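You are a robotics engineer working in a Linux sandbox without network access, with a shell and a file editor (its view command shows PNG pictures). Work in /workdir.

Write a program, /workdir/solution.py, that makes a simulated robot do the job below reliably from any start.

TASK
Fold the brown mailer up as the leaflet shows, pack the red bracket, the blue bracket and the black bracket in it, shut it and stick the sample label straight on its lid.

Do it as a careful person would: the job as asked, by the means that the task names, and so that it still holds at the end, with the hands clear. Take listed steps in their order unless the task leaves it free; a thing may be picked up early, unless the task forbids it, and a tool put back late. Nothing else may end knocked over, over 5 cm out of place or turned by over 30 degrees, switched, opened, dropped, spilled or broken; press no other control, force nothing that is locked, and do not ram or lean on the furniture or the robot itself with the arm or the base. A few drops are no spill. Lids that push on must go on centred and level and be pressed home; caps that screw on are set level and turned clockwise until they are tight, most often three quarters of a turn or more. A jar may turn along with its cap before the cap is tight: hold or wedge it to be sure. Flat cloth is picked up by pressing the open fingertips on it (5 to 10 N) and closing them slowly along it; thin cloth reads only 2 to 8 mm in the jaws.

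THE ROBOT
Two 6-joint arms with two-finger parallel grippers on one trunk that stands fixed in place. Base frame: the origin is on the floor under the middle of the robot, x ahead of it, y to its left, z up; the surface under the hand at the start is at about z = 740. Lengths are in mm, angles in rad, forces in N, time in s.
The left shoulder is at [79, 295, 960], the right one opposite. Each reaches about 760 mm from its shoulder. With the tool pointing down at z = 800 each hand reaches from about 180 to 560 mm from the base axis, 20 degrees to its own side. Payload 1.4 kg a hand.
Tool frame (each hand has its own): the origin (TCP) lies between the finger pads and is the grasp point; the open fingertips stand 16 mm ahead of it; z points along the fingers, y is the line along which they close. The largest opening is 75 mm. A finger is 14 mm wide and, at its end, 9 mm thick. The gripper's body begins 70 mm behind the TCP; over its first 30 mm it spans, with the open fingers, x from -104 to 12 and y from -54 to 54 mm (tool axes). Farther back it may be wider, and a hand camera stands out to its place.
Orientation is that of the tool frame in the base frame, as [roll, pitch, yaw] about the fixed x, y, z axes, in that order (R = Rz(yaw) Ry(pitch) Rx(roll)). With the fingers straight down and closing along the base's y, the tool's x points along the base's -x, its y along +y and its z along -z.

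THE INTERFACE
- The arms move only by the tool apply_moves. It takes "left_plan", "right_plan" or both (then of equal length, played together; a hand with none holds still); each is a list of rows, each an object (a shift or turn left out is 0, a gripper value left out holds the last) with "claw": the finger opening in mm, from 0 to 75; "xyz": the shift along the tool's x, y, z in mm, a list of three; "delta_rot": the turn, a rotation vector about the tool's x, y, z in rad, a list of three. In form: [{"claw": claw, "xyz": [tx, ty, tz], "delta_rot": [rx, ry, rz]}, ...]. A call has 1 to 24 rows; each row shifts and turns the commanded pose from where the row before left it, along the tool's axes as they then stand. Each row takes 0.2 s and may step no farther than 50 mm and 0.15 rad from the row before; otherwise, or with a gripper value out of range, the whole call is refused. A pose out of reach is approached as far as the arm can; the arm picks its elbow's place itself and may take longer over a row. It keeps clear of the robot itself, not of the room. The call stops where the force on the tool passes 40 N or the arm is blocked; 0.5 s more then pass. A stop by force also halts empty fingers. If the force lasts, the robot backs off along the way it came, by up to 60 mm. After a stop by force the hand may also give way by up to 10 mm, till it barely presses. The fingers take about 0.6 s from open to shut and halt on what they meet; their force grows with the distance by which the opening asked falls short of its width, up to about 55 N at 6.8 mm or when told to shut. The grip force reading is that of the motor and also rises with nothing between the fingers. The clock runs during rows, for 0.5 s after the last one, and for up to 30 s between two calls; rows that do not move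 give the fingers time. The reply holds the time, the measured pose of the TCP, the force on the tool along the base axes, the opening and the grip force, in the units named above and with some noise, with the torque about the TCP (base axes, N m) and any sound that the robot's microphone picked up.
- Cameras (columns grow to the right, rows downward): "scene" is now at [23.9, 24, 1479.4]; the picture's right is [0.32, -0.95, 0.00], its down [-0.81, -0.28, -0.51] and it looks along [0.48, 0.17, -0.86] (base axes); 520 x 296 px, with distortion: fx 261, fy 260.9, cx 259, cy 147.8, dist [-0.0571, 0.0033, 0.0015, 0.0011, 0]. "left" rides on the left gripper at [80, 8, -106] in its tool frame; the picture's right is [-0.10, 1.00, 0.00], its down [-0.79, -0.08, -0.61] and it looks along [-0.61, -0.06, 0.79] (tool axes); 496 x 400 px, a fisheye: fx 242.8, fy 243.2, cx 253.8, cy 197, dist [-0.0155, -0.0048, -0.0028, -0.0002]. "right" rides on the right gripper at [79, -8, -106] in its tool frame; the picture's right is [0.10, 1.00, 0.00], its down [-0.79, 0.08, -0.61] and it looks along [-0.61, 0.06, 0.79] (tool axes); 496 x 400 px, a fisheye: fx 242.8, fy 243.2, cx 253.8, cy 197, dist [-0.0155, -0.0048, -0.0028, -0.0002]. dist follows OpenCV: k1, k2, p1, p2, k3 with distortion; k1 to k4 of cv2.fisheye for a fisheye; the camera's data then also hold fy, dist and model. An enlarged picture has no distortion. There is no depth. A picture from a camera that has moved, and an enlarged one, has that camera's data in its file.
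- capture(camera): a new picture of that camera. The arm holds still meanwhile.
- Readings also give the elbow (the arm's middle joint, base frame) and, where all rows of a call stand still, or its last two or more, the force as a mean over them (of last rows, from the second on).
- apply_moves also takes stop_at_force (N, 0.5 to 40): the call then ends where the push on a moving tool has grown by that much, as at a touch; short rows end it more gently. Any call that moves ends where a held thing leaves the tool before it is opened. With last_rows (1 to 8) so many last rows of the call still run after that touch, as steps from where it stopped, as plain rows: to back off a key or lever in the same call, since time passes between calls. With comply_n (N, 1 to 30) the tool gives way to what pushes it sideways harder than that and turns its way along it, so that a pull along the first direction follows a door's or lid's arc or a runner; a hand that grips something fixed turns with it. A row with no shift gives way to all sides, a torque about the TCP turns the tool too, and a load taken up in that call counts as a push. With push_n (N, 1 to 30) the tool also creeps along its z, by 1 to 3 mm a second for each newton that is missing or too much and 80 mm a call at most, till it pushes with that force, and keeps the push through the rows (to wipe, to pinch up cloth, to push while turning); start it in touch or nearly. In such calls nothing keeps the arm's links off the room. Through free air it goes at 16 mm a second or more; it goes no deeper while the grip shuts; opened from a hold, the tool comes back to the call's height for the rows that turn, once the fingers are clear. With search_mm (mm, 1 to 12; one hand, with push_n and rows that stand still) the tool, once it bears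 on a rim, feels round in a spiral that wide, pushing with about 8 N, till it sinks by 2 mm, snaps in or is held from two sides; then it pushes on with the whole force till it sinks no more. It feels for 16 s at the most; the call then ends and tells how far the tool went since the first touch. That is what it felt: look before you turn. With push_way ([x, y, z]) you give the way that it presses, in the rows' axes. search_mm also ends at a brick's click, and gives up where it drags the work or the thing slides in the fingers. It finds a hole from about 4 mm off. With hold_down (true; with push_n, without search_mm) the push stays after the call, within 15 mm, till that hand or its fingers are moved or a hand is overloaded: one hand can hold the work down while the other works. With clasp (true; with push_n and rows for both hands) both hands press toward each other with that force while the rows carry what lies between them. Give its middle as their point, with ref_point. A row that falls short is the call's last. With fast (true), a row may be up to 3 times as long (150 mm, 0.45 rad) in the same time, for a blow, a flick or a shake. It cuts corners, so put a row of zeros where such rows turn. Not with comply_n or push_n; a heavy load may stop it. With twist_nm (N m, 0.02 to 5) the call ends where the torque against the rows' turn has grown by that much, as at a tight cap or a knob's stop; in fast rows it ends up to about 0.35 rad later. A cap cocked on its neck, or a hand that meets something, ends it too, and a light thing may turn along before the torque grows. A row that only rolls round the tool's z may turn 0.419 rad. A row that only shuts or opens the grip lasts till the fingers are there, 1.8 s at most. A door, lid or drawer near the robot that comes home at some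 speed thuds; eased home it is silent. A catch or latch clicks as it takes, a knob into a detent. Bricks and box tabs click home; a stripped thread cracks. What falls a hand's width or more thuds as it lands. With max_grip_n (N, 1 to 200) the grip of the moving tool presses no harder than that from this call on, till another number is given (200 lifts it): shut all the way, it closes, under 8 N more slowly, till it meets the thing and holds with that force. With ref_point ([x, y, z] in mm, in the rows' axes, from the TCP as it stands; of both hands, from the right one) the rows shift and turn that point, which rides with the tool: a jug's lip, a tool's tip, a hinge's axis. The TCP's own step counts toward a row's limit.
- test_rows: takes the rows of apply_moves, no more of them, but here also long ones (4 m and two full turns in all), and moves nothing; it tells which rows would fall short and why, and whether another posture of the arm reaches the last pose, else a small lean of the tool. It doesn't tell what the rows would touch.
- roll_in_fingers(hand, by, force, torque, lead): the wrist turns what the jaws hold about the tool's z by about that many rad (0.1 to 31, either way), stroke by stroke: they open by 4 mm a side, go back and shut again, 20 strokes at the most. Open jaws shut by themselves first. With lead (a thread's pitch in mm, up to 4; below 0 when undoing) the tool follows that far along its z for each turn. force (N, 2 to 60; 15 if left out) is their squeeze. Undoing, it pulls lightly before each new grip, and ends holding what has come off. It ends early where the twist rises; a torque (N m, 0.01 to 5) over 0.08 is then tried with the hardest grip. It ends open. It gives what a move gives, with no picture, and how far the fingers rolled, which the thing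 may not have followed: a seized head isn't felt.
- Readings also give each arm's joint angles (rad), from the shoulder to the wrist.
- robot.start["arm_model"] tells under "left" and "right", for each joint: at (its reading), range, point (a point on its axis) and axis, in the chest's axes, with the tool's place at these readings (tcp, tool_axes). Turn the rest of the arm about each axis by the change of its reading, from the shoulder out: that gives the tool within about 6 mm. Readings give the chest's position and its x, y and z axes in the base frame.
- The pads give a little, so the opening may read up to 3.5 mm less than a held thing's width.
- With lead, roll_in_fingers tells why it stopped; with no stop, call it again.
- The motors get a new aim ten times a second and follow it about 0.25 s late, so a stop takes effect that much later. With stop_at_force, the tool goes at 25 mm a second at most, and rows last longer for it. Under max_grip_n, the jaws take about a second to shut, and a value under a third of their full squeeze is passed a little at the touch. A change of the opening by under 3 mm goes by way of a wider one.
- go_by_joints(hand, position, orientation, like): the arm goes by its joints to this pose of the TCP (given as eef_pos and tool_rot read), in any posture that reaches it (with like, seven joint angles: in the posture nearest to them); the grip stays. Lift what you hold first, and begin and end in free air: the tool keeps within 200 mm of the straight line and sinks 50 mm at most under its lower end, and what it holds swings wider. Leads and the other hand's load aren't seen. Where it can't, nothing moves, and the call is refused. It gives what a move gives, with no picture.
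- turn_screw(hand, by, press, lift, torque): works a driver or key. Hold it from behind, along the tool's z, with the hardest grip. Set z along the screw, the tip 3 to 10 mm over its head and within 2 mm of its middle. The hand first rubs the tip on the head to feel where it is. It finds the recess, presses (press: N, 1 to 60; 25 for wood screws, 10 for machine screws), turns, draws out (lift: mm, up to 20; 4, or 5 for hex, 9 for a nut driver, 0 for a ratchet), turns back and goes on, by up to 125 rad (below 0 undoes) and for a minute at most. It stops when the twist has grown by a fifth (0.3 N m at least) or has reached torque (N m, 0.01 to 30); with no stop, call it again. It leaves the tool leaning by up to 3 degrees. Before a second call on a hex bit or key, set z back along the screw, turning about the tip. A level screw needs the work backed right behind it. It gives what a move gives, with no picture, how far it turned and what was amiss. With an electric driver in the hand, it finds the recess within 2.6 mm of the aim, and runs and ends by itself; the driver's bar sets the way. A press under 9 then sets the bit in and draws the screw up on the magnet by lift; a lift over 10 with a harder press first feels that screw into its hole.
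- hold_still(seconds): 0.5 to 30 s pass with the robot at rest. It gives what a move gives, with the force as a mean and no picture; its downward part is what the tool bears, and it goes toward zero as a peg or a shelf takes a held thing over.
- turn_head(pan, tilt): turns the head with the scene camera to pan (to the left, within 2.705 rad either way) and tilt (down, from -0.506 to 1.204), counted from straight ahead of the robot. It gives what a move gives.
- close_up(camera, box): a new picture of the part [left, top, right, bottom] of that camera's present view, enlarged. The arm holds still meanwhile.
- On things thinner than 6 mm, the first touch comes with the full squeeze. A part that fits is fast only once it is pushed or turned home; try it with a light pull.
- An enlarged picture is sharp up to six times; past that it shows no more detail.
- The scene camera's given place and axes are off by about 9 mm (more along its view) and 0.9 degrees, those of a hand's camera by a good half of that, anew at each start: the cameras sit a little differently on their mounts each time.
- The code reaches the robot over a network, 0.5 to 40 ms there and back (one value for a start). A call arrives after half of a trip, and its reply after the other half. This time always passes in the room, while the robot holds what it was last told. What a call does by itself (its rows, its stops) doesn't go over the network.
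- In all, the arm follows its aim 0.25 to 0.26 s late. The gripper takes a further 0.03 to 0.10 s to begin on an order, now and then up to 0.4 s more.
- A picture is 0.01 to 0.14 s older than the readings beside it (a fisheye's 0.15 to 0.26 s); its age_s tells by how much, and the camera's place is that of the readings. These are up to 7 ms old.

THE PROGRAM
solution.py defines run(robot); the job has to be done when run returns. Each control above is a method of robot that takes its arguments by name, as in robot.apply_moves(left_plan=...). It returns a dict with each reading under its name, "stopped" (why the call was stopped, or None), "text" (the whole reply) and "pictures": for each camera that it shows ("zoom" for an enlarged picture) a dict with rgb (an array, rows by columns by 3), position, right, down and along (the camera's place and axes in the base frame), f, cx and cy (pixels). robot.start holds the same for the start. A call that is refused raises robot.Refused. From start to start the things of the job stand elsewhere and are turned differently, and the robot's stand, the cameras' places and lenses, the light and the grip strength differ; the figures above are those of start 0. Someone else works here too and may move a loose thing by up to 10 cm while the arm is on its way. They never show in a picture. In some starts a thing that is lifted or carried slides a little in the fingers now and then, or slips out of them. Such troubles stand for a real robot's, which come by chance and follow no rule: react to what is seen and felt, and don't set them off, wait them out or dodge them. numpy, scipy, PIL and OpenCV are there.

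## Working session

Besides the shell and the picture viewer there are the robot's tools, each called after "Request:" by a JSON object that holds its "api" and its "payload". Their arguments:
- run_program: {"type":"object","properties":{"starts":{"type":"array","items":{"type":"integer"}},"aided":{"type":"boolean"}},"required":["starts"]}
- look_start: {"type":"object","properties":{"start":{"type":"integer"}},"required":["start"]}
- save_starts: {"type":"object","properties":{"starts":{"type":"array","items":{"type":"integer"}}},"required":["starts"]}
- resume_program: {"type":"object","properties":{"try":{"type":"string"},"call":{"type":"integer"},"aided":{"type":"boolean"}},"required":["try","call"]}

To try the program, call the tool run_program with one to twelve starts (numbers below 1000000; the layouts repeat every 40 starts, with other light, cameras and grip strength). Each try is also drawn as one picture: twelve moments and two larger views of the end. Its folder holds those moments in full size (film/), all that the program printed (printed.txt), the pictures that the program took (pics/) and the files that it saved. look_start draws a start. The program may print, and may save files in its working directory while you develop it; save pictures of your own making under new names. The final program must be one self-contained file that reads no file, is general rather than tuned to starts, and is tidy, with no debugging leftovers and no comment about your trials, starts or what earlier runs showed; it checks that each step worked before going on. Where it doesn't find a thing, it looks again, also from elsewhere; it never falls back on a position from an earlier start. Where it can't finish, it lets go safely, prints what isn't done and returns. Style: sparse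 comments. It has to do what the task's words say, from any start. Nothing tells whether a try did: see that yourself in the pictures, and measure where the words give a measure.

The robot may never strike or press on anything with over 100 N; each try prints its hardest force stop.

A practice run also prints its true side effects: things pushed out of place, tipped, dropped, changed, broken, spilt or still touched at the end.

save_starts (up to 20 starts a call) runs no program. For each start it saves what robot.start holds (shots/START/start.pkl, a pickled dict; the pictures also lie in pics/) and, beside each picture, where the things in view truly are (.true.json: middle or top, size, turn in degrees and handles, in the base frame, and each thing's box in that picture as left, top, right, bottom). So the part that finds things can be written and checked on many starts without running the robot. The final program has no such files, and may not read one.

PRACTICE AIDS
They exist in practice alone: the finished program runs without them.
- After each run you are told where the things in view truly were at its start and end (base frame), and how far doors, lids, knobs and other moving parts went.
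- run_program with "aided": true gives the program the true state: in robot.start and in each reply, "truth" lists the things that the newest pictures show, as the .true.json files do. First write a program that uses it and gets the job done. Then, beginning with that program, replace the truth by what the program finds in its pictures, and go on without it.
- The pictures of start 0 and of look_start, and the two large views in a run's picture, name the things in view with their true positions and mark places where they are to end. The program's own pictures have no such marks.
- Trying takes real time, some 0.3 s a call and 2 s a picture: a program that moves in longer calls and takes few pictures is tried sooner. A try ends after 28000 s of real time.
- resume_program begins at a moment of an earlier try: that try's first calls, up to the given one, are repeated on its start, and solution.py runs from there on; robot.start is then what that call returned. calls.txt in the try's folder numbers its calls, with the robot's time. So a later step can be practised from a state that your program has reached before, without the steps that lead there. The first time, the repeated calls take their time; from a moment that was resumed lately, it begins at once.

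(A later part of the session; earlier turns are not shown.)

```bash
cd /workdir; cat src/j_job.py
```

```text
# ---------------------------------------------------------------- what each stretch of work needs

EARS = {side: [side + " front ear", side + " back ear"] for side in SIDES}
SLOTS = (-42, 0, 42)

# Where the mailer suits the arms best, if the bench has room for it there.
WALL_PLACE, SIDE_PLACE, LID_PLACE = flat(450, 190, rad(-128)), flat(430, 115, rad(-90)), flat(400, -20, rad(-95))


class Work(dict):
    """For each hand that may lead: the mailer's shapes and the motions that want room."""

    def __init__(self, usual, **leads):
        super().__init__(leads)
        self.usual = usual


def locked(box, side):
    return box.bent({side + " outer": 90, side + " top": 80, side + " inner": 100, **dict.fromkeys(EARS[side], 90)})


def wall_pin(box, hand):
    return pinning(box, hand, list(product((40, 60, 80, 100, 120), (0, 25))), 62, [{"front": 90}, {"front": 147}], 1.0)


def side_pin(box, hand):
    return pinning(box, hand, list(product((30, 45, 58, 70), (-20, -5, 10))), 36, [dict.fromkeys(EARS[other(hand)], 86)], 0.3)


def front_work(box):
    box = box.bent({"front": max(box.angles["front"], 52)})
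    return Work(WALL_PLACE, left=([box], [wall_pin(box, "right"), sweeping(box, "left")]))


def back_work(box):
    box = box.bent({"front": 84})
    return Work(WALL_PLACE, right=([box, pitched(box, 90, 15), pitched(box, 148, 0)],
                                   [levering(box, "right"), heeling(box, "right"), crushing(box, "left")]))


def side_work(box, sides):
    work = Work(SIDE_PLACE)
    for side in sides:
        ears = [name for name in EARS[side] if box.angles[name] < 65]
        tucked = box.bent(dict.fromkeys(ears, 86))
        work[side] = [box], [rolling(tucked, side), lifting(tucked, side), curling(tucked, side), side_pin(box, other(side)),
                             *[tucking(box.bent(dict.fromkeys(ears[:k], 86)), side, ear) for k, ear in enumerate(ears)]]
    return work


def packing_work(box):
    ways = [moving("right", "", slots(box, x)[0], slots(box, x), box.raised(), twists=[0]) for x in SLOTS[::2]]
    return Work(LID_PLACE, right=([box], ways))


def flap_work(box):
    work = Work(LID_PLACE)
    for holder in HANDS:
        first, second = other(holder) + " wing", holder + " wing"
        pinched = box.bent({first: 172})
        tucked = pinched.bent({"tuck": 53})
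        work[holder] = [box], [holding(box, holder), bending(box, other(holder), first),
                               folding(box.bent({first: 35}), other(holder)), bending(pinched, holder, "tuck"),
                               bending(tucked, holder, second), folding(tucked.bent({second: 35}), holder)]
    return work


def shutting_work(box):
    if box.angles["tuck"] < 30:
        box = box.bent({"lid": 22, "tuck": 53, "left wing": 103, "right wing": 103})
    return Work(LID_PLACE, **{h: ([box], [shutting(box, h), backing(box, other(h))]) for h in HANDS})


def closed(box):
    return box.bent({"back": 84, "lid": 97, "tuck": 88, "left wing": 90, "right wing": 90})


# ---------------------------------------------------------------- the job

class Job(Watch):
    def __init__(self, robot):
        super().__init__(robot)
        self.packed, self.locked, self.shunned, self.labelled = [], [], [], False
        self.tabs = dict.fromkeys(SIDES, 0)

    # ------------------------------------------------------------ moving about

    def travel(self, hand, pose, claw, but=(), high=False):
        rig, arm = self.rig, self.rig[hand]
        if arm.astray:
            rig.jump(hand, arm.pose)
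        poses, room = route(arm, self.bench, pose, claw, self.box.cloud(), posture(rig[other(hand)]), but, high)
        if room < -16:
            raise Cramped("the %s hand has no free way" % hand)
        rig.go(hand, list(zip(poses, [arm.claw] * min(2, len(poses) - 1) + [claw] * len(poses))), 45, 0.14)
        rig.settle(hand)

    def park(self, *hands):
        for hand in hands:
            arm = self.rig[hand]
            if gap(arm.aim, home_pose(arm))[0] > 5:
                self.travel(hand, home_pose(arm), arm.claw)

    def choose(self, choices, mate=None, near=None):
        for ways in choices:
            ways.choose(self.rig, self.bench, posture(self.rig[other(ways.hand)]) if mate is None else mate, near)
        return max(choices, key=lambda ways: ways.score)

    def postures(self, ways):
        return postures(self.rig[ways.hand], ways.choose(self.rig, self.bench).legs)

    @contextmanager
    def as_if(self, held):
        """For the time that a hand holds the mailer in another shape than it rests in."""
        box, self.box = self.box, held
        try:
            yield box
        finally:
            self.box = box

    def approach(self, make, mate=None, look=None):
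        """Goes to the start of the best of the ways that make() offers, and plans anew on what it sees from there."""
        ways = self.choose(make(), mate)
        for _ in range(4):
            if ways.room < -7:
                raise Cramped("the %s hand has no room" % ways.hand)
            hand, (start, claw, _) = ways.hand, ways.legs[0]
            self.travel(hand, start, claw, ways.but)
            (look or self.observe)(hand)
            ways = self.choose(make(), mate, start)
            if ways.hand != hand:
                self.park(hand)
            elif ways.room >= -7 and max(np.divide(gap(start, ways.legs[0][0]), (22, 0.3))) < 1:
                self.rig.go(hand, ways.legs[0], 12, 0.1, 0)
                return ways
        raise Failed("the work won't lie still")

    def enter(self, hand, leg):
        self.rig.go(hand, leg, 8)
        self.rig.settle(hand)

    def take(self, hand, leg, what):
        self.enter(hand, leg)
        self.rig.go(hand, leg)
        self.rig.grip(hand, 0)
        if self.rig[hand].width < 1:
            raise Failed("the fingers missed the " + what)

    def drop(self, hand, claw, distance):
        self.rig.grip(hand, claw)
        self.rig.go(hand, backed(self.rig[hand].aim, distance), 12, rest=0)

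    def pin(self, make, mate, force):
        ways = self.approach(lambda: [make()], mate)
        pose, claw, _ = ways.legs[1]
        self.enter(ways.hand, backed(pose, 12))
        self.rig.go(ways.hand, pose, 4, rest=0)
        self.rig.press(ways.hand, (pose, claw, -Z * force))

    def unpin(self, hand):
        arm = self.rig[hand]
        self.rig.go(hand, [arm.aim, backed(arm.aim, 40)], 15, rest=0)

    def withdraw(self):
        """Lets go of everything and takes both hands away."""
        for hand, arm in self.rig.arms.items():
            arm.contact = TIP
            if gap(arm.aim, home_pose(arm))[0] > 5:
                try:
                    if arm.astray:
                        self.rig.jump(hand, arm.pose)
                    self.rig.go(hand, arm.pose, 15, rest=0)
                    self.rig.grip(hand, max(arm.claw, 24))
                    self.rig.go(hand, backed(arm.aim, 25), 12, rest=0)
                    self.rig.go(hand, backed(arm.aim, 30), 12, rest=0)
                except (Failed, self.rig.robot.Refused):
                    pass
        self.observe()
        for hand, arm in self.rig.arms.items():
            try:
                self.park(hand)
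            except (Failed, self.rig.robot.Refused):
                self.rig.jump(hand, home_pose(arm))

    # ------------------------------------------------------------ getting ready

    def survey(self, hand, count=9):
        """Sights of the flat blank from a hand's camera in many postures. Also notes where it sees its fingertips."""
        rig, eye, sights, lights = self.rig, self.rig.eyes[hand], [], []
        for pose in survey_poses(rig[hand], eye, self.bench, self.box.pose, count):
            try:
                self.travel(hand, pose, 75)
            except Failed:
                continue
            rig.wait(0.6)
            view = rig.look(hand)
            sight = sight_blank(view, self.box.pose)
            if sight:
                sights.append(dict(sight, pic=view.raw, camera=hand, q=rig[hand].q.copy()))
            lights.append(view.light)
        self.park(hand)
        if lights:
            light = np.percentile(lights, 70, axis=0).astype(np.float32)
            eye.tips = [find_tip(eye.pic, light, project(eye.pic, eye.nominal, tip)) for tip in TIPS]
        return sights

    def get_ready(self):
        """Finds everything, and learns how the arms and cameras truly sit by looking at the flat blank."""
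        rig = self.rig
        rig.call("turn_head", pan=0.1, tilt=1.035)
        for hand in HANDS:
            rig.jump(hand, home_pose(rig[hand]))
        view = rig.look("scene")
        rig.eyes["scene"].pic = {k: v for k, v in view.raw.items() if k != "rgb"}
        self.bench, placings, hands = find_bench(view), [], list(HANDS)
        self.spot_label()
        for _ in range(5):
            self.box = Box(find_blank(rig.look("scene"))[0])
            before = sight_from_head(rig, self.box.pose)
            sights = self.survey(hands[0])
            after = sight_from_head(rig, self.box.pose)
            if before and after and len(sights) > 4 and gap(before[0]["cam"], after[0]["cam"])[0] < 12:
                if placings and distances(self.box.pose, placings[-1][0]) < 12:
                    placings[-1][1].extend(sights)
                else:
                    placings.append((self.box.pose, before + sights))
                hands.pop(0)
            if not hands:
                break
        else:
            raise Failed("the flat mailer isn't to be seen well")
        self.box = Box(adjust(rig, placings)[0][-1])
        self.bench = find_bench(rig.look("scene"))
        self.spot_label()
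        for colour in BRACKETS:
            self.spot(colour)

    # ------------------------------------------------------------ making room

    def rate(self, bench, works, places, floor):
        room = np.full(len(places), 99.0)
        for work in works:
            k = np.flatnonzero(room > floor)
            if len(k):
                rooms = [rate_places(self.rig, bench, places[k], *needs, floor) for needs in work.values()]
                room[k] = np.minimum(room[k], np.max(rooms, 0))
        for pose in self.shunned:
            room = room - 12 * np.exp(-(distances(places, pose) / 40) ** 2)
        return room

    def search(self, bench, works, floor):
        """The best place that the mailer can be slid to for these stretches of work, and the room there."""
        def worth(room):
            return np.minimum(room, 13) + np.minimum(room - 4, 0)

        def oddness(places):
            return np.hypot(distances(places, works[0].usual), 60) / 18

        here = self.box.pose
        best = (self.rate(bench, works, here[None], floor)[0], here)
        top = worth(best[0]) - oddness(here) if best[0] > floor else -99
        cost = 4 + oddness(PLACES) + distances(PLACES, here) / 400
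        for chunk in np.split(np.argsort(cost), 30 * 2 ** np.arange(7)):
            least = top + cost[chunk[0]]
            if least >= 13:
                break
            room = self.rate(bench, works, PLACES[chunk], max(floor, least, min(least / 2 + 2, 4)))
            for k in np.argsort(cost[chunk] - worth(room))[:4]:
                if room[k] > floor and worth(room[k]) - cost[chunk[k]] > top:
                    left = room[k] + min(slide(bench, self.box, PLACES[chunk[k]])[1], 0)
                    if worth(left) - cost[chunk[k]] > top:
                        top, best = worth(left) - cost[chunk[k]], (left, PLACES[chunk[k]])
        return best

    def find_place(self, works, wishes=()):
        """Where to do the work; if it can be, a place that also suits the work to come. Clears brackets off it."""
        room, place = self.search(self.bench, [*works, *wishes], 4) if wishes else (0, None)
        if room < 7:
            room, place = self.search(self.bench, works, -8)
        if room < 6 and self.brackets:
            bare = self.bench.without(*self.brackets)
            more, there = self.search(bare, works, room + 3)
            if more > room + 3:
                place, path = there, slide(bare, self.box, there)[0] @ inv(self.box.pose)
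                for colour in list(self.brackets):
                    bench = self.bench.without(*set(self.brackets) - {colour})
                    if (self.rate(bench, works, place[None], -8)[0] < min(more, 9) - 1
                            or (footing(bench, self.box, path) < np.minimum(footing(bare, self.box, path), 8)).any()):
                        self.shelve(colour)
        return place

    def make_room(self, make, wishes=()):
        """Slides the mailer to where the work has room, if it has none here. Tells which hand is to lead."""
        work = make(self.box)
        place = self.find_place([work], wishes)
        for _ in range(6):
            if distances(place, self.box.pose) < 9:
                break
            self.haul(place)
        work = make(self.box)
        return max(work, key=lambda lead: rate_places(self.rig, self.bench, self.box.pose[None], *work[lead], -12)[0])

    def hauling(self, place):
        """Grips on the front wall; the farther they can take the mailer on its way, the better."""
        box, path, choices = self.box, slide(self.bench, self.box, place)[0], []
        if box.angles["front"] < 14:
            raise Failed("the front wall lies too low for a grip")
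        for hand in HANDS:
            ways = carrying(box, hand) if box.angles["front"] > 72 else scooping(box, hand)
            ways.paths = (path @ inv(box.pose))[:, None] @ ways.steps[-1][0]
            free = [leeway(self.rig[hand], self.bench, np.r_[poses, backed(poses, 45)], 26).reshape(2, -1).min(0)
                    for poses in ways.paths]
            ways.places, ways.progress = path, np.cumprod(np.array(free) > 2, 0).sum(0)
            ways.cost = ways.cost + 60 * (1 - ways.progress / len(path)) + 8 * (ways.progress < len(path))
            choices.append(ways)
        return choices

    def haul(self, place):
        rig, ways = self.rig, self.approach(lambda: self.hauling(place))
        hand, legs, count = ways.hand, ways.legs, max(ways.progress[ways.way], 1)
        scooped = len(legs) > 2
        if scooped:
            self.enter(hand, legs[1])
            rig.go(hand, legs[2:4], 4)
            rig.go(hand, legs[4], 4, rest=2)
            rig.grip(hand, 0, 0)
            rig.go(hand, legs[5:], 4, 0.08)
            if rig[hand].width < 1:
                raise Failed("the fingers missed the front wall")
        else:
            self.take(hand, legs[1], "front wall")
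        rig.go(hand, list(ways.paths[:count, ways.way]), 12, 0.08)
        shift = ways.places[count - 1] @ inv(self.box.pose)
        self.box = self.box.moved(ways.places[count - 1])
        if scooped:
            rig.wait(4)
            poses = shift @ np.array([leg[0] for leg in legs[6:4:-1]])
            free = leeway(rig[hand], self.bench, np.r_[poses, backed(poses, 45)], 30).reshape(2, -1).min(0)
< truncated lines 341-400 >
...: [levering(box, hand)], look=lambda _: None).legs
                self.take(hand, legs[1], "back ear")
                self.drop(holder, 30, 55)
                self.park(holder)
        else:
            legs = self.approach(lambda: [levering(self.box, hand)]).legs
            self.take(hand, legs[1], "back ear")
        return legs[2:-1]

    def set_back(self):
        rig, hand = self.rig, self.make_room(back_work)
        helper, legs = other(hand), self.take_ear(hand)
        raising, holding, relaxing = legs[:-7], legs[-7:-3], legs[-3:]
        self.expect({"back": 85, hand + " back ear": -5})
        rig.go(hand, raising, 8, 0.06)
        try:
            with self.as_if(pitched(self.box, *RAISE[-1][:2])) as box:
                mate = np.r_[posture(rig[hand]), postures(rig[hand], holding)]
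                legs = self.approach(lambda: [crushing(box, helper)], mate, lambda _: None).legs
                self.enter(helper, legs[1])
                rig.move(6, 0.06, **{hand: holding[:3], helper: legs[2:4] + [(legs[4][0], 0, legs[3][2])]})
                rig.press(helper, legs[4])
                rig.wait(8)
                rig.move(6, 0.06, **{hand: holding[3], helper: legs[5]})
                rig.go(helper, legs[6], 12, rest=0)
                self.park(helper)
        finally:
            if not rig[helper].push.any():
                rig.go(hand, relaxing, 8, 0.06)
        self.drop(hand, 24, 50)

    # ------------------------------------------------------------ the sides

    def tuck_ear(self, side, name):
        legs = self.approach(lambda: [tucking(self.box, side, name)]).legs
        self.enter(side, legs[1])
        self.rig.go(side, legs[2:])
        self.rig.wait(6)
        self.rig.go(side, [leg[0] for leg in legs[-2:-5:-1]] + [backed(legs[-4][0], 60)], 8, 0.1, 0)
        self.expect({name: 82})
        self.observe(side)

    def curl(self, side):
        legs = self.approach(lambda: [curling(self.box, side)]).legs
        self.rig.go(side, legs[1:-3], 5)
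        self.rig.wait(5)
        self.rig.go(side, legs[-3:], 10, rest=0)
        self.expect({side + " outer": 3, side + " top": 45, side + " inner": 14})
        self.observe(side)

    def lift(self, side):
        legs = self.approach(lambda: [lifting(self.box, side)]).legs
        self.take(side, legs[1], "inner wall")
        self.rig.go(side, legs[2:-2], 5)
        self.rig.wait(6)
        self.rig.go(side, legs[-2], 8, rest=0)
        self.drop(side, 40, 45)
        self.expect({side + " outer": 40, side + " top": 26, side + " inner": 6})
        self.observe(side)

    def roll(self, side):
        rig, legs = self.rig, self.approach(lambda: [rolling(self.box, side)]).legs
        self.enter(side, legs[1])
        self.expect({side + " outer": 90, side + " top": 78, side + " inner": 100}, 40)
        for leg in legs[2:len(ROLL)] + legs[len(ROLL):-len(LEAVE)] * 2:
            if self.home(side) or not rig.strive(side, leg, 5):
                break
        rig.go(side, legs[-len(LEAVE):], 8, rest=0)
        self.observe(side)

    def seat(self, side):
        legs = self.approach(lambda: [seating(self.box, side)]).legs
        self.rig.go(side, legs[1:3], 4, rest=5)
        self.rig.go(side, legs[3:], 8, rest=0)

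    def home(self, side):
        """Whether both tabs of the side in hand have been heard to click into their slots."""
        self.tabs[side] += self.rig.clicks
        self.rig.clicks = 0
        return self.tabs[side] >= 2

    def rolled(self, side):
        return self.box.angles[side + " outer"] > 80 and self.box.angles[side + " inner"] > 85

    def close_side(self):
        sides = [side for side in SIDES if side not in self.locked]
        side = next((side for side in sides if self.rolled(side)), None)
        try:
            if side is None:
                side = self.make_room(lambda box: side_work(box, sides),
                                      [side_work(self.box, [side]) for side in sides] if len(sides) > 1 else ())
                self.fold_side(side)
            for _ in range(2):
                if self.rolled(side) and not self.home(side):
                    self.seat(side)
        finally:
            if side and self.home(side):
                self.locked.append(side)
                self.box = locked(self.box, side)

    def fold_side(self, side):
        self.pin(lambda: side_pin(self.box, other(side)), self.postures(rolling(self.box, side)), 17)
        for name in EARS[side] * 2:
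            if self.box.angles[name] < 65:
                self.tuck_ear(side, name)
        if min(self.box.angles[name] for name in EARS[side]) < 55:
            raise Failed("an ear doesn't stay in")
        for _ in range(2):
            if sum(self.box.angles[name] for name in flap(side)) < 40:
                self.curl(side)
        if self.box.angles[side + " outer"] < 22:
            self.lift(side)
        self.roll(side)
        self.unpin(other(side))

    # ------------------------------------------------------------ the brackets

    def carry(self, colour, ends, hands=HANDS):
        """Moves a bracket to one of the poses that ends() gives."""
        def make():
            return [moving(hand, colour, self.brackets[colour], ends(), self.box.raised(), **manner)
                    for hand in hands for manner in MANNERS]

        rig, ways = self.rig, self.approach(make, look=lambda hand: self.spot(colour, hand, "scene"))
        hand, legs = ways.hand, ways.legs
        self.take(hand, legs[1], colour + " bracket")
        rig.go(hand, legs[2][0], 12)
        self.travel(hand, legs[3][0], 0, ways.but)
        if rig[hand].width < 1:
            raise Failed("the %s bracket has slipped out of the fingers" % colour)
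        rig.go(hand, legs[4][0], 8)
        held = rig[hand].width > 1
        rig.grip(hand, max(26, rig[hand].width + 12))
        rig.go(hand, legs[5][0], 12, rest=0)
        if not held:
            raise Failed("the %s bracket has slipped out of the fingers" % colour)
        return hand, ways.ends[ways.way]

    def shelve(self, colour):
        """Sets a bracket aside to the right, within easy reach."""
        spots = np.array([flat(x, y, rad(yaw)) for x in range(260, 521, 20) for y in range(-420, -59, 20) for yaw in (-90, -50)])
        corners = spread(spots, cuboid((-12, 12), (-33, 33), [30]))
        free = np.min([self.bench.distance(corners, but=[colour]), corners[..., 0].min(1) - self.bench.front + 20,
                       np.linalg.norm(spots[:, None, :3, 3] - self.box.cloud()[::5], axis=-1).min(1) - 40], 0)
        worth = np.minimum(free, 45) - spots[:, 1, 3] / 8 - np.abs(spots[:, 0, 3] - 380) / 12 - 99 * (free < 22)
        spots = spots[np.argsort(-worth)[:6]]
        hand, pose = self.carry(colour, lambda: np.r_[spots, spots @ flat(0, 0, np.pi, 0)])
        self.place_bracket(colour, pose)
        self.park(hand)

    def pack(self):
        if not self.packed:
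            self.make_room(packing_work, [flap_work(self.box)])
        for colour in list(self.brackets):
            self.spot(colour, "scene")
        colour = min(self.brackets, key=lambda c: self.brackets[c][0, 3])
        x = SLOTS[len(self.packed)]
        try:
            self.carry(colour, lambda: slots(self.box, x))
        except Cramped:
            self.withdraw()
            return self.shelve(colour)
        self.packed.append(colour)
        self.place_bracket(colour, None)

    # ------------------------------------------------------------ the lid

    def bend(self, hand, name):
        legs = self.approach(lambda: [bending(self.box, hand, name)]).legs
        self.take(hand, legs[1], name)
        self.rig.go(hand, legs[2:6 if name == "tuck" else 5], 5, 0.08, 3)
        if name == "tuck":
            self.rig.wait(4)
        self.rig.go(hand, legs[6 if name == "tuck" else 5:-2], 5, 0.08, 0)
        self.drop(hand, 30, 50)
        self.expect({name: 53 if name == "tuck" else 35})
        self.observe(hand)

    def fold_wing(self, hand):
        """Ends with the wing pinched against the lid."""
        rig, name, holder = self.rig, hand + " wing", other(hand)
        if self.box.angles[name] < 20:
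            self.bend(hand, name)
        legs = self.approach(lambda: [folding(self.box, hand)]).legs
        hold = rig[holder].aim
        self.enter(hand, legs[1])
        rig.move(5, 0.1, 1, **{hand: legs[2:-1], holder: [(hold, 0, -leg[2]) for leg in legs[2:-1]]})
        rig.move(3, 0.1, 2, **{hand: legs[-1], holder: hold})
        rig.wait(6)
        self.expect({name: 170 if rig[hand].width < 12 else 100}, 8)

    def let_go(self, hand):
        arm = self.rig[hand]
        self.rig.go(hand, (shifted(arm.aim, self.box.frame("lid")[:3, 2] * 22), 62), 5, rest=0)
        self.rig.go(hand, backed(arm.aim, 70), 10, rest=0)
        self.expect({hand + " wing": 103})

    def fold_flaps(self):
        rig, holder = self.rig, self.make_room(flap_work, [shutting_work(self.box), self.label_work()])
        worker = other(holder)
        legs = self.approach(lambda: [holding(self.box, holder)], self.postures(folding(self.box, worker))).legs
        self.take(holder, legs[1], "lid")
        self.fold_wing(worker)
        self.drop(holder, 30, 70)
        if self.box.angles["tuck"] < 40:
            self.bend(holder, "tuck")
        self.fold_wing(holder)
        self.let_go(worker)
        self.park(worker)
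        legs = self.choose([tipping(self.box, holder, rig[holder].aim[None])]).legs
        poses = np.array([leg[0] for leg in legs[:4]])
        count = int(np.cumprod(leeway(rig[holder], self.bench, poses, 6) > 0).sum())
        if count > 2:
            rig.go(holder, legs[1:count], 5, rest=2)
            rig.wait(4)
            rig.go(holder, legs[count][0] if count == 4 else legs[1][0], 5, rest=0)
            self.expect({"lid": 25 if count == 4 else 15})
        self.let_go(holder)

    def shut(self):
        rig, hand = self.rig, self.make_room(lambda box: shutting_work(box), [self.label_work()])
        stop = other(hand)
        legs = self.approach(lambda: [backing(self.box, stop)], self.postures(shutting(self.box, hand))).legs
        pose, ahead = legs[1][0], -self.box.pose[:3, 1]
        self.enter(stop, shifted(pose, Z * 4 - ahead * 4))
        pose = shifted(pose, ahead * 9)
        rig.go(stop, [shifted(pose, Z * 3), pose, (pose, 0, -12 * Z)], 4)
        self.box = self.box.moved(shifted(self.box.pose, ahead * 5))
        legs = self.approach(lambda: [shutting(self.box, hand)]).legs
        for leg in legs[1:7]:
            rig.go(hand, leg, 5)
        for leg in legs[7:10]:
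            rig.go(hand, leg, 3, rest=2)
        rig.go(hand, [legs[9][0], *legs[10:14]], 5, rest=2)
        rig.wait(5)
        rig.go(hand, legs[14:], 8, rest=0)
        self.box = closed(self.box)
        self.expect({"lid": 97}, 40)
        rig.go(stop, [pose, shifted(pose, Z * 5 - ahead * 15), backed(shifted(pose, Z * 5 - ahead * 15), 40)], 8, rest=0)

    # ------------------------------------------------------------ the label

    def label_work(self):
        box, bench, work = closed(self.box), self.bench.without(*self.brackets), Work(LID_PLACE)
        for hand in HANDS:
            ways = labelling(box.moved(flat(0, 2000, 0)), hand, self.label)
            if ways.rooms(self.rig[hand], bench, None, ways.steps[:4]).max() > 2:
                good = ways.rooms(self.rig[hand], bench, None, ways.steps[:4]) > 2
                ways = labelling(box, hand, self.label)
                ways.steps = [(poses[good], *more) for poses, *more in ways.steps[4:]]
                work[hand] = [box], [ways, dabbing(other(hand), label_place(box), [(0, 24), (0, -24)])]
        return work or shutting_work(self.box)

    def stick(self):
        rig = self.rig
        ways = self.approach(lambda: [labelling(self.box, hand, self.label) for hand in HANDS],
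                             look=lambda hand: self.spot_label(hand, "scene"))
        hand, legs, place = ways.hand, ways.legs, ways.places[ways.way]
        helper = other(hand)
        self.enter(hand, legs[1])
        rig.go(hand, legs[1])
        rig.grip(hand, 0, 2)
        rig.go(hand, legs[2:4], 5)
        self.travel(hand, legs[4][0], 0, ways.but, True)
        rig.go(hand, legs[5], 5, rest=2)
        fingers = at(rig[hand].pose, hand_points(14))
        dab = self.approach(lambda: [dabbing(helper, place, [(0, 24)], fingers)], look=lambda _: None).legs
        rig.go(helper, [dab[1], (dab[1][0], 0, -6 * Z)], 5, rest=2)
        rig.go(hand, legs[6], 3, rest=2)
        rig.go(hand, legs[7:9], 4, rest=2)
        rig.go(hand, legs[9], 12, rest=0)
        self.park(hand)
        rig.go(helper, [dab[1][0], dab[0]], rest=0)
        spots = [(0, 6), (0, -12), (0, -30), (-20, -30), (20, -30), (20, 28), (-20, 28)]
        legs = self.approach(lambda: [dabbing(helper, place, spots)], look=lambda _: None).legs
        for above, (pose, _, _) in zip(legs[::2], legs[1::2]):
            rig.go(helper, [above, pose, (pose, 0, -5 * Z)], 8, rest=2)
            rig.go(helper, [pose, above], 8, rest=0)
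        self.labelled = True

    # ------------------------------------------------------------ the whole

    def pending(self):
        """The next thing to do, in words, and the step that does it."""
        angles = self.box.angles
        if not self.locked and max(angles[name] for names in EARS.values() for name in names) < 40:
            if angles["front"] < 42:
                return "raise the front wall", self.lift_front
            if angles["front"] < 79:
                return "set the front wall upright", self.set_front
            if angles["back"] < 79:
                return "set the back wall upright", self.set_back
        if len(self.locked) < 2:
            return "close the sides", self.close_side
        if self.brackets:
            return "pack the brackets", self.pack
        if angles["lid"] < 90:
            if min(angles["left wing"], angles["right wing"]) < 84 or angles["tuck"] < 35:
                return "fold the wings and the tuck", self.fold_flaps
            return "shut the lid", self.shut
        if not self.labelled:
            return "stick the label on", self.stick
        return None, None

    def work(self):
        tries = {}
        while True:
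            what, step = self.pending()
            tries[what] = tries.get(what, 0) + 1
            if what is None:
                return
            if tries[what] > 8:
                raise Failed("couldn't " + what)
            try:
                step()
                self.park(*HANDS)
            except (Failed, self.rig.robot.Refused) as trouble:
                print("While trying to %s: %s" % (what, trouble))
                if isinstance(trouble, Cramped):
                    self.shunned.append(self.box.pose)
                self.doubt = dict.fromkeys(self.box.angles, 25)
                self.withdraw()
            self.observe()
```

```bash
cd /workdir; sed -n 338,402p src/j_job.py; cat src/i_watch.py; cat exp/aid.py
```

```text
            rig.wait(4)
            poses = shift @ np.array([leg[0] for leg in legs[6:4:-1]])
            free = leeway(rig[hand], self.bench, np.r_[poses, backed(poses, 45)], 30).reshape(2, -1).min(0)
            rig.go(hand, [rig[hand].aim, *poses[np.cumprod(free > 2) > 0]], 5, 0.08, 0)
            self.expect({"front": max(52, self.box.angles["front"])})
        self.drop(hand, legs[0][1], 45)
        self.park(hand)
        self.observe()

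    # ------------------------------------------------------------ the front and back walls

    def pry_front(self):
        rig, ways = self.rig, self.approach(lambda: [prying(self.box, hand) for hand in HANDS])
        hand, k, rest = ways.hand, ways.way, self.box.angles["front"]
        arm, press, span = rig[hand], -20 * Z, 12 + WALL * np.cos(rad(rest))
        claw = min(75, span + 8)
        first = ways.pose(-2, claw)[k]
        self.enter(hand, (shifted(first, Z * (10 + WALL * np.sin(rad(rest)))), claw))
        rig.go(hand, [first, (first, claw, press)], 4)
        claw = span - 5
        rig.grip(hand, claw)
        arm.contact = ways.heel[k]
        for angle in range(6, int(ways.roll[k]) + 1, 4):
            if arm.squeeze < 7.5:
                claw -= 3.3
                if claw < 42:
                    break
                rig.grip(hand, claw)
            rig.go(hand, (ways.pose(angle, arm.width + 4)[k], claw, press))
        rig.wait(6)
        rig.go(hand, (arm.aim, claw, press / 2), rest=0)
        rig.go(hand, (ways.pose(angle, 75)[k], 75, press / 2), 3)
        arm.contact = TIP
        rig.go(hand, [arm.aim, shifted(arm.aim, Z * 20), shifted(ways.pose(angle / 2, 75)[k], Z * 60)], 12, 0.1, 0)
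        self.expect({"front": max(rest, 0.55 * angle + rest / 2)})

    def lift_front(self):
        if self.box.angles["front"] > 17 and self.choose([scooping(self.box, hand) for hand in HANDS]).room > 2:
            self.haul(self.find_place([front_work(self.box)], [back_work(self.box)]))
        else:
            self.pry_front()

    def set_front(self):
        rig, hand = self.rig, self.make_room(front_work)
        self.pin(lambda: wall_pin(self.box, other(hand)), self.postures(sweeping(self.box, hand)), 18)
        legs = self.approach(lambda: [sweeping(self.box, hand)]).legs
        self.enter(hand, legs[1])
        rig.go(hand, legs[2:-1] + [(legs[-1][0], 0, legs[-2][2])])
        rig.press(hand, legs[-1])
        rig.wait(8)
        rig.go(hand, [leg[0] for leg in legs[:2:-1] + legs[1::-1]], 8, 0.1, 0)
        self.expect({"front": 85})
        self.unpin(other(hand))

    def take_ear(self, hand):
        """Grips a back ear; while it lies flat, the other hand tilts the blank for that. Gives the legs to come."""
        holder, box = other(hand), self.box
        if box.angles["back"] < 30:
            legs = self.approach(lambda: [heeling(self.box, hand)], self.postures(levering(box, hand))[:2]).legs
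            self.take(holder, legs[1], "front wall")
            self.rig.go(holder, legs[2], 10, 0.06)
            with self.as_if(heeled(self.box, hand)) as box:
                legs = self.approach(lambda: [levering(box, hand)], look=lambda _: None).legs
                self.take(hand, legs[1], "back ear")
                self.drop(holder, 30, 55)


# ---------------------------------------------------------------- keeping track of things

def finger_solids(arm):
    return [at(arm.pose, (block.corners + Y * arm.width / 2) * (1, s, 1)) for block in FINGER for s in (1, -1)]


def arm_solids(arm):
    """Convex pieces that together cover an arm."""
    joints = [at(link, p) for link, p in zip(arm.links(arm.q), arm.points)]
    ball = unit(vec(*[p for p in product((-1, 0, 1), repeat=3) if any(p)]))
    centres = balls(arm, arm.pose)[LINKS]
    limbs = [np.r_[a + ball * 50, b + ball * 45] for a, b in zip(joints[1:3], joints[2:4])]
    return (finger_solids(arm) + [at(arm.pose, block.corners) for block in BODY] + limbs
            + [c + ball * (r + 3) for c, r in zip(centres, RADII[LINKS]) if np.isfinite(c).all()])


class Watch:
    """What is known of the things on the bench."""

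    def __init__(self, robot):
        self.rig = Rig(robot)
        self.bench, self.box, self.label = Bench(), None, None
        self.brackets, self.doubt = {}, {}

    def look(self, camera, points=None, pad=8):
        """A view, and the parts of the robot that stand in it."""
        view = self.rig.look(camera, None if points is None or camera != "scene" else zoom_box(self.rig, points, pad))
        view.robot = [solid for hand, arm in self.rig.arms.items()
                      for solid in (finger_solids(arm) if hand == camera else arm_solids(arm))]
        return view

    def expect(self, angles, doubt=20):
        self.box = self.box.bent(angles)
        self.doubt.update(dict.fromkeys(angles, doubt))

    def place_bracket(self, colour, pose):
        self.bench = self.bench.without(colour)
        self.brackets.pop(colour, None)
        if pose is not None:
            self.brackets[colour] = pose
            self.bench.put(colour, pose, (-12, 12), (-33, 33), (0, 36))

    def place_label(self, pose):
        self.label = pose
        self.bench.put("feeder", pose, *FEEDER)
        self.bench.put("label", pose, (-32, 32), (-42, 40), (-8, 8))

    def sight_bracket(self, colour, camera, near=None):
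        view = self.look(camera, None if near is None else near + cuboid((-130, 130), (-130, 130), [0]), 0)
        return find_bracket(view, colour, view.robot + self.bench.solids("tray", "fixtures", "feeder"), near)

    def spot(self, colour, *cameras):
        """Finds a bracket anew: from the cameras given, else anywhere with the head's."""
        for camera in cameras:
            pose = self.sight_bracket(colour, camera, self.brackets[colour][:3, 3])
            if pose is not None:
                return self.place_bracket(colour, pose)
        rough = self.sight_bracket(colour, "scene")
        if rough is None and cameras:
            return
        if rough is None:
            raise Failed("the %s bracket isn't to be seen" % colour)
        pose = self.sight_bracket(colour, "scene", rough[:3, 3])
        self.place_bracket(colour, rough if pose is None else pose)

    def sight_label(self, camera, near=None):
        view = self.look(camera, None if near is None else near + cuboid((-130, 130), (-130, 130), [0]), 0)
        found = [on_feeder(view, pose) for pose in find_label(view, near=near)]
        return next((pose for pose in found if pose is not None), None)

    def spot_label(self, *cameras):
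        for camera in cameras:
            pose = self.sight_label(camera, self.label[:3, 3])
            if pose is not None:
                return self.place_label(pose)
        rough = self.sight_label("scene")
        if rough is None:
            raise Failed("the label isn't to be seen on its feeder")
        pose = self.sight_label("scene", rough[:3, 3])
        self.place_label(rough if pose is None else pose)

    def views(self, hand):
        return [self.look(camera, self.box.cloud()) for camera in ("scene", *([hand] if hand else HANDS))]

    def observe(self, hand=None):
        pass
NAMES={'front wall':'front','back wall':'back','lid':'lid','tuck':'tuck','tuck flap':'tuck','lid tuck':'tuck'}
for _s in SIDES: NAMES.update({_s+' outer wall':_s+' outer',_s+' wall top':_s+' top',_s+' inner wall':_s+' inner',_s+' front ear':_s+' front ear',_s+' back ear':_s+' back ear',_s+' lid wing':_s+' wing'})
MINE=MINE+('Watch',)
def pz(T): return '(%.0f %.0f %.0f)'%(*T[:2,3],np.degrees(yaw_of(T)))
def sh(n): return ''.join(w[0] for w in n.split()) if ' ' in n else n
def tpose(t,z=TABLE): return flat(*t['centre'][:2],rad(t['yaw']),z)
_look=Watch.look
def _look2(self,camera,points=None,pad=8):
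    v=_look(self,camera,points,pad); v.truth=getattr(self.rig,'truth',[]); v.arms={h:(a.pose,a.q.copy(),a.width) for h,a in self.rig.arms.items()}
    return v
Watch.look=_look2
def record(self,kind,views,**more):
    out=[dict(png=cv2.imencode('.png',v.pic['rgb'][...,::-1])[1].tobytes(),pic={k:x for k,x in v.pic.items() if k!='rgb'},cam=v.cam,camera=v.camera,tone=self.rig.eyes[v.camera].tone,robot=v.robot,truth=v.truth) for v in views]
    with open('obs.pkl','ab') as f: pickle.dump(dict(kind=kind,call=self.rig.ncalls,views=out,blocks=dict(self.bench.blocks),front=self.bench.front,gauge=getattr(self,'gauge',None),locked=list(self.locked),packed=list(self.packed),step=getattr(self,'step',''),**more),f)
def true_box(self,views):
    ang=dict(getattr(self,'true',self.box).angles); pose=None; tilt=0; seen=set()
    for v in views:
        for t in v.truth:
            n=t['name'].replace('brown mailer ','')
            if 'now' in t and n in NAMES: ang[NAMES[n]]=t['now']; seen.add(NAMES[n])
            if t['name']=='brown mailer': pose=tpose(t); tilt=t['tilt']
    if pose is None: pose=self.box.pose
    else:
        if not hasattr(self,'gauge'): self.gauge=self.box.pose@inv(pose); print('gauge',at(self.gauge,pose[:3,3])-pose[:3,3],np.degrees(yaw_of(self.gauge)).round(1))
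        pose=self.gauge@pose
    for n in ang:
        if n not in seen and self.doubt.get(n,0)>6: ang[n]=self.box.angles[n]
    b=Box(pose,ang); b.tilt=tilt; b.seen=seen
    return b
def telling(self,old,new,hand):
    d=distances(new.pose,old.pose); s=' '.join('%s=%.0f'%(sh(k),v) for k,v in new.angles.items() if abs(v-getattr(self,'said',{}).get(k,0))>2.5)
    self.said=dict(getattr(self,'said',{}),**{k:v for k,v in new.angles.items() if abs(v-getattr(self,'said',{}).get(k,0))>2.5})
    if s or d>4: print('   #%d'%self.rig.ncalls,(pz(new.pose)+' d%.0f'%d if d>4 else ''),'tilt%d'%new.tilt if new.tilt>2 else '',s)
def _observe(self,hand=None):
    views=self.views(hand); more=[]; b=true_box(self,views)
    for n in [n for n,d in self.doubt.items() if d>6][:4]:
        if n not in b.seen:
            x,y,z=b.cloud([n]).mean(0); self.rig.call('turn_head',pan=float(np.arctan2(y,x)),tilt=float(min(1.2,np.arctan2(1479-z,np.hypot(x,y)-30))))
            more.append(self.look('scene')); b=true_box(self,views+more)
    if more: self.rig.call('turn_head',pan=0.1,tilt=1.035)
    record(self,'box',views,hand=hand,prior=(self.box.pose,dict(self.box.angles),dict(self.doubt)),true=(b.pose,b.angles,b.seen,b.tilt))
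    telling(self,self.box,b,hand); self.true=b; self.box=Box(b.pose,b.angles); self.doubt={n:d for n,d in self.doubt.items() if n not in b.seen and d<24}
if not globals().get('UNAIDED'): Watch.observe=_observe
_approach=Job.approach
def _approach2(self,make,mate=None,look=None):
    import traceback
    w=_approach(self,make,mate,look); f=traceback.extract_stack()[-2].name
    if w.room<4: print('   %s %s room %.0f'%(f,w.hand,w.room))
    return w
Job.approach=_approach2
_fp=Job.find_place
def _fp2(self,works,wishes=()):
    t=time.time(); p=_fp(self,works,wishes)
    print('   place',pz(p) if distances(p,self.box.pose)>1 else 'stay','%.0f'%self.rate(self.bench,works,p[None],-12)[0],['%.0f'%self.rate(self.bench,[w],p[None],-12)[0] for w in wishes],'%.0fs'%(time.time()-t)); return p
Job.find_place=_fp2
_pending=Job.pending
def _pending2(self):
    what,step=_pending(self); self.step=step.__name__ if step else 'end'; self.nstep=getattr(self,'nstep',0)+1
    self.rig.last=None; dump(self,'s%d'%self.rig.ncalls,0)
    print('%s #%d %.0fs'%(self.step,self.rig.ncalls,time.time()-T0))
    if self.step in STOP or self.nfail>=MAXFAIL or self.nstep>STEPS: raise SystemExit
    return what,step
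Job.pending=_pending2
_wd=Job.withdraw; Job.nfail=0
def _wd2(self):
    self.nfail+=1; print('   withdraw #%d'%self.rig.ncalls); self.rig.look('scene',zoom_box(self.rig,self.box.cloud(),30)); _wd(self)
Job.withdraw=_wd2
for _n in ('sight_bracket','sight_label'):
    def _w(self,*a,_f=getattr(Watch,_n),_n=_n):
        seen=[]; self.look=lambda *b: (seen.append(Watch.look(self,*b)),seen[-1])[1]
        try: p=_f(self,*a)
        finally: del self.look
        record(self,_n,seen,args=a,found=p)
        name=a[0]+' bracket' if _n=='sight_bracket' else 'sample label'; t=[t for t in seen[0].truth if t['name']==name]
        if p is None: print('   no',name,'in',seen[0].camera)
        elif t and hasattr(self,'gauge'):
            e=inv(self.gauge@tpose(t[0],p[2,3]))@p; a=np.degrees(wrap(yaw_of(e),np.pi))
            if np.abs(e[:2,3]).max()>5 or abs(a)>10: print('   %s in %s off'%(name,seen[0].camera),e[:2,3].round(),a.round())
        return p
    setattr(Watch,_n,_w)
import sys,io
STEPS=globals().get('STEPS',99)
STOP=globals().get('STOP',()); MAXFAIL=globals().get('MAXFAIL',2)
def run(robot):
    global T0,print; T0=time.time()
    import builtins; print=lambda *a,**k: builtins.print(*a,**dict(dict(file=open('log.txt','a')),**k))
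    try:
        if 'STATE' in globals():
            jobs=[undump(zlib.decompress(base64.b64decode(S)),robot) for S in STATE]
            job=min(jobs,key=lambda j:sum(np.abs(j.rig[h].q-np.array(robot.start[h+'_joint angles'])[JOINTS]).sum() for h in HANDS)); job.nfail=job.nstep=0; job.rig.ncalls0=job.rig.ncalls
            if 'prepare' in globals(): prepare(job)
        else:
            ROBOT[0]=robot; job=Job(robot); job.get_ready(); job.observe()
            if 'prepare' in globals(): prepare(job)
        job.work()
    except SystemExit: pass
    except Failed as e: print('GAVE UP',e)
    except Exception:
        import traceback; print(traceback.format_exc())
def fine(job,names):
    import traceback
    f=Rig.go
    def go(self,hand,legs,step=6.0,turn=0.07,rest=1):
        st=[x.name for x in traceback.extract_stack()]
        if isinstance(legs,list) and any(n in st for n in names) and 'approach' not in st:
            for k,l in enumerate(legs): f(self,hand,l,step,turn,rest*(k==len(legs)-1))
        else: f(self,hand,legs,step,turn,rest)
    Rig.go=go
def trace(job,names,cams=None,tag=''):
    "prints after every move of these Job methods"
    import traceback
    for fn in ('move','grip','wait'):
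        def w(self,*a,_f=getattr(Rig,fn),_fn=fn,**k):
            r=_f(self,*a,**k); st=[f for f in traceback.extract_stack() if f.name in names]
            if st and not any(f.name in ('travel','approach') for f in traceback.extract_stack()):
                hs=[h for h in HANDS if h in k or (_fn=='grip' and a[0]==h)] or [getattr(job,'lasthand','left')]; h=job.lasthand=hs[0]; A=self[h]; n=self.ncalls
                b=job.box
                if any(f.name in globals().get('SEEN',()) for f in traceback.extract_stack()): b=job.true=true_box(job,[job.look(h)])
                B=inv(b.pose); e=rotvec((B@A.pose)[:3,:3]@(B@A.aim)[:3,:3].T)
                print('#%d %s'%(n,_fn[0]),h[0],at(B@A.pose,TIP).round(),'err',(at(B@A.pose,TIP)-at(B@A.aim,TIP)).round(),np.degrees(e).round(),'w%.1f/%.0f g%.0f F%.0f'%(A.width,A.claw,A.squeeze,np.linalg.norm(A.force)),
                      ' '.join('%s=%.0f'%(sh(k),b.angles[k]) for k in WATCHED if k in getattr(b,'seen',[])),'d%.0f t%d'%(distances(b.pose,job.box.pose),getattr(b,'tilt',0)),file=open('trace.txt','a'))
            return r
        setattr(Rig,fn,w)
```

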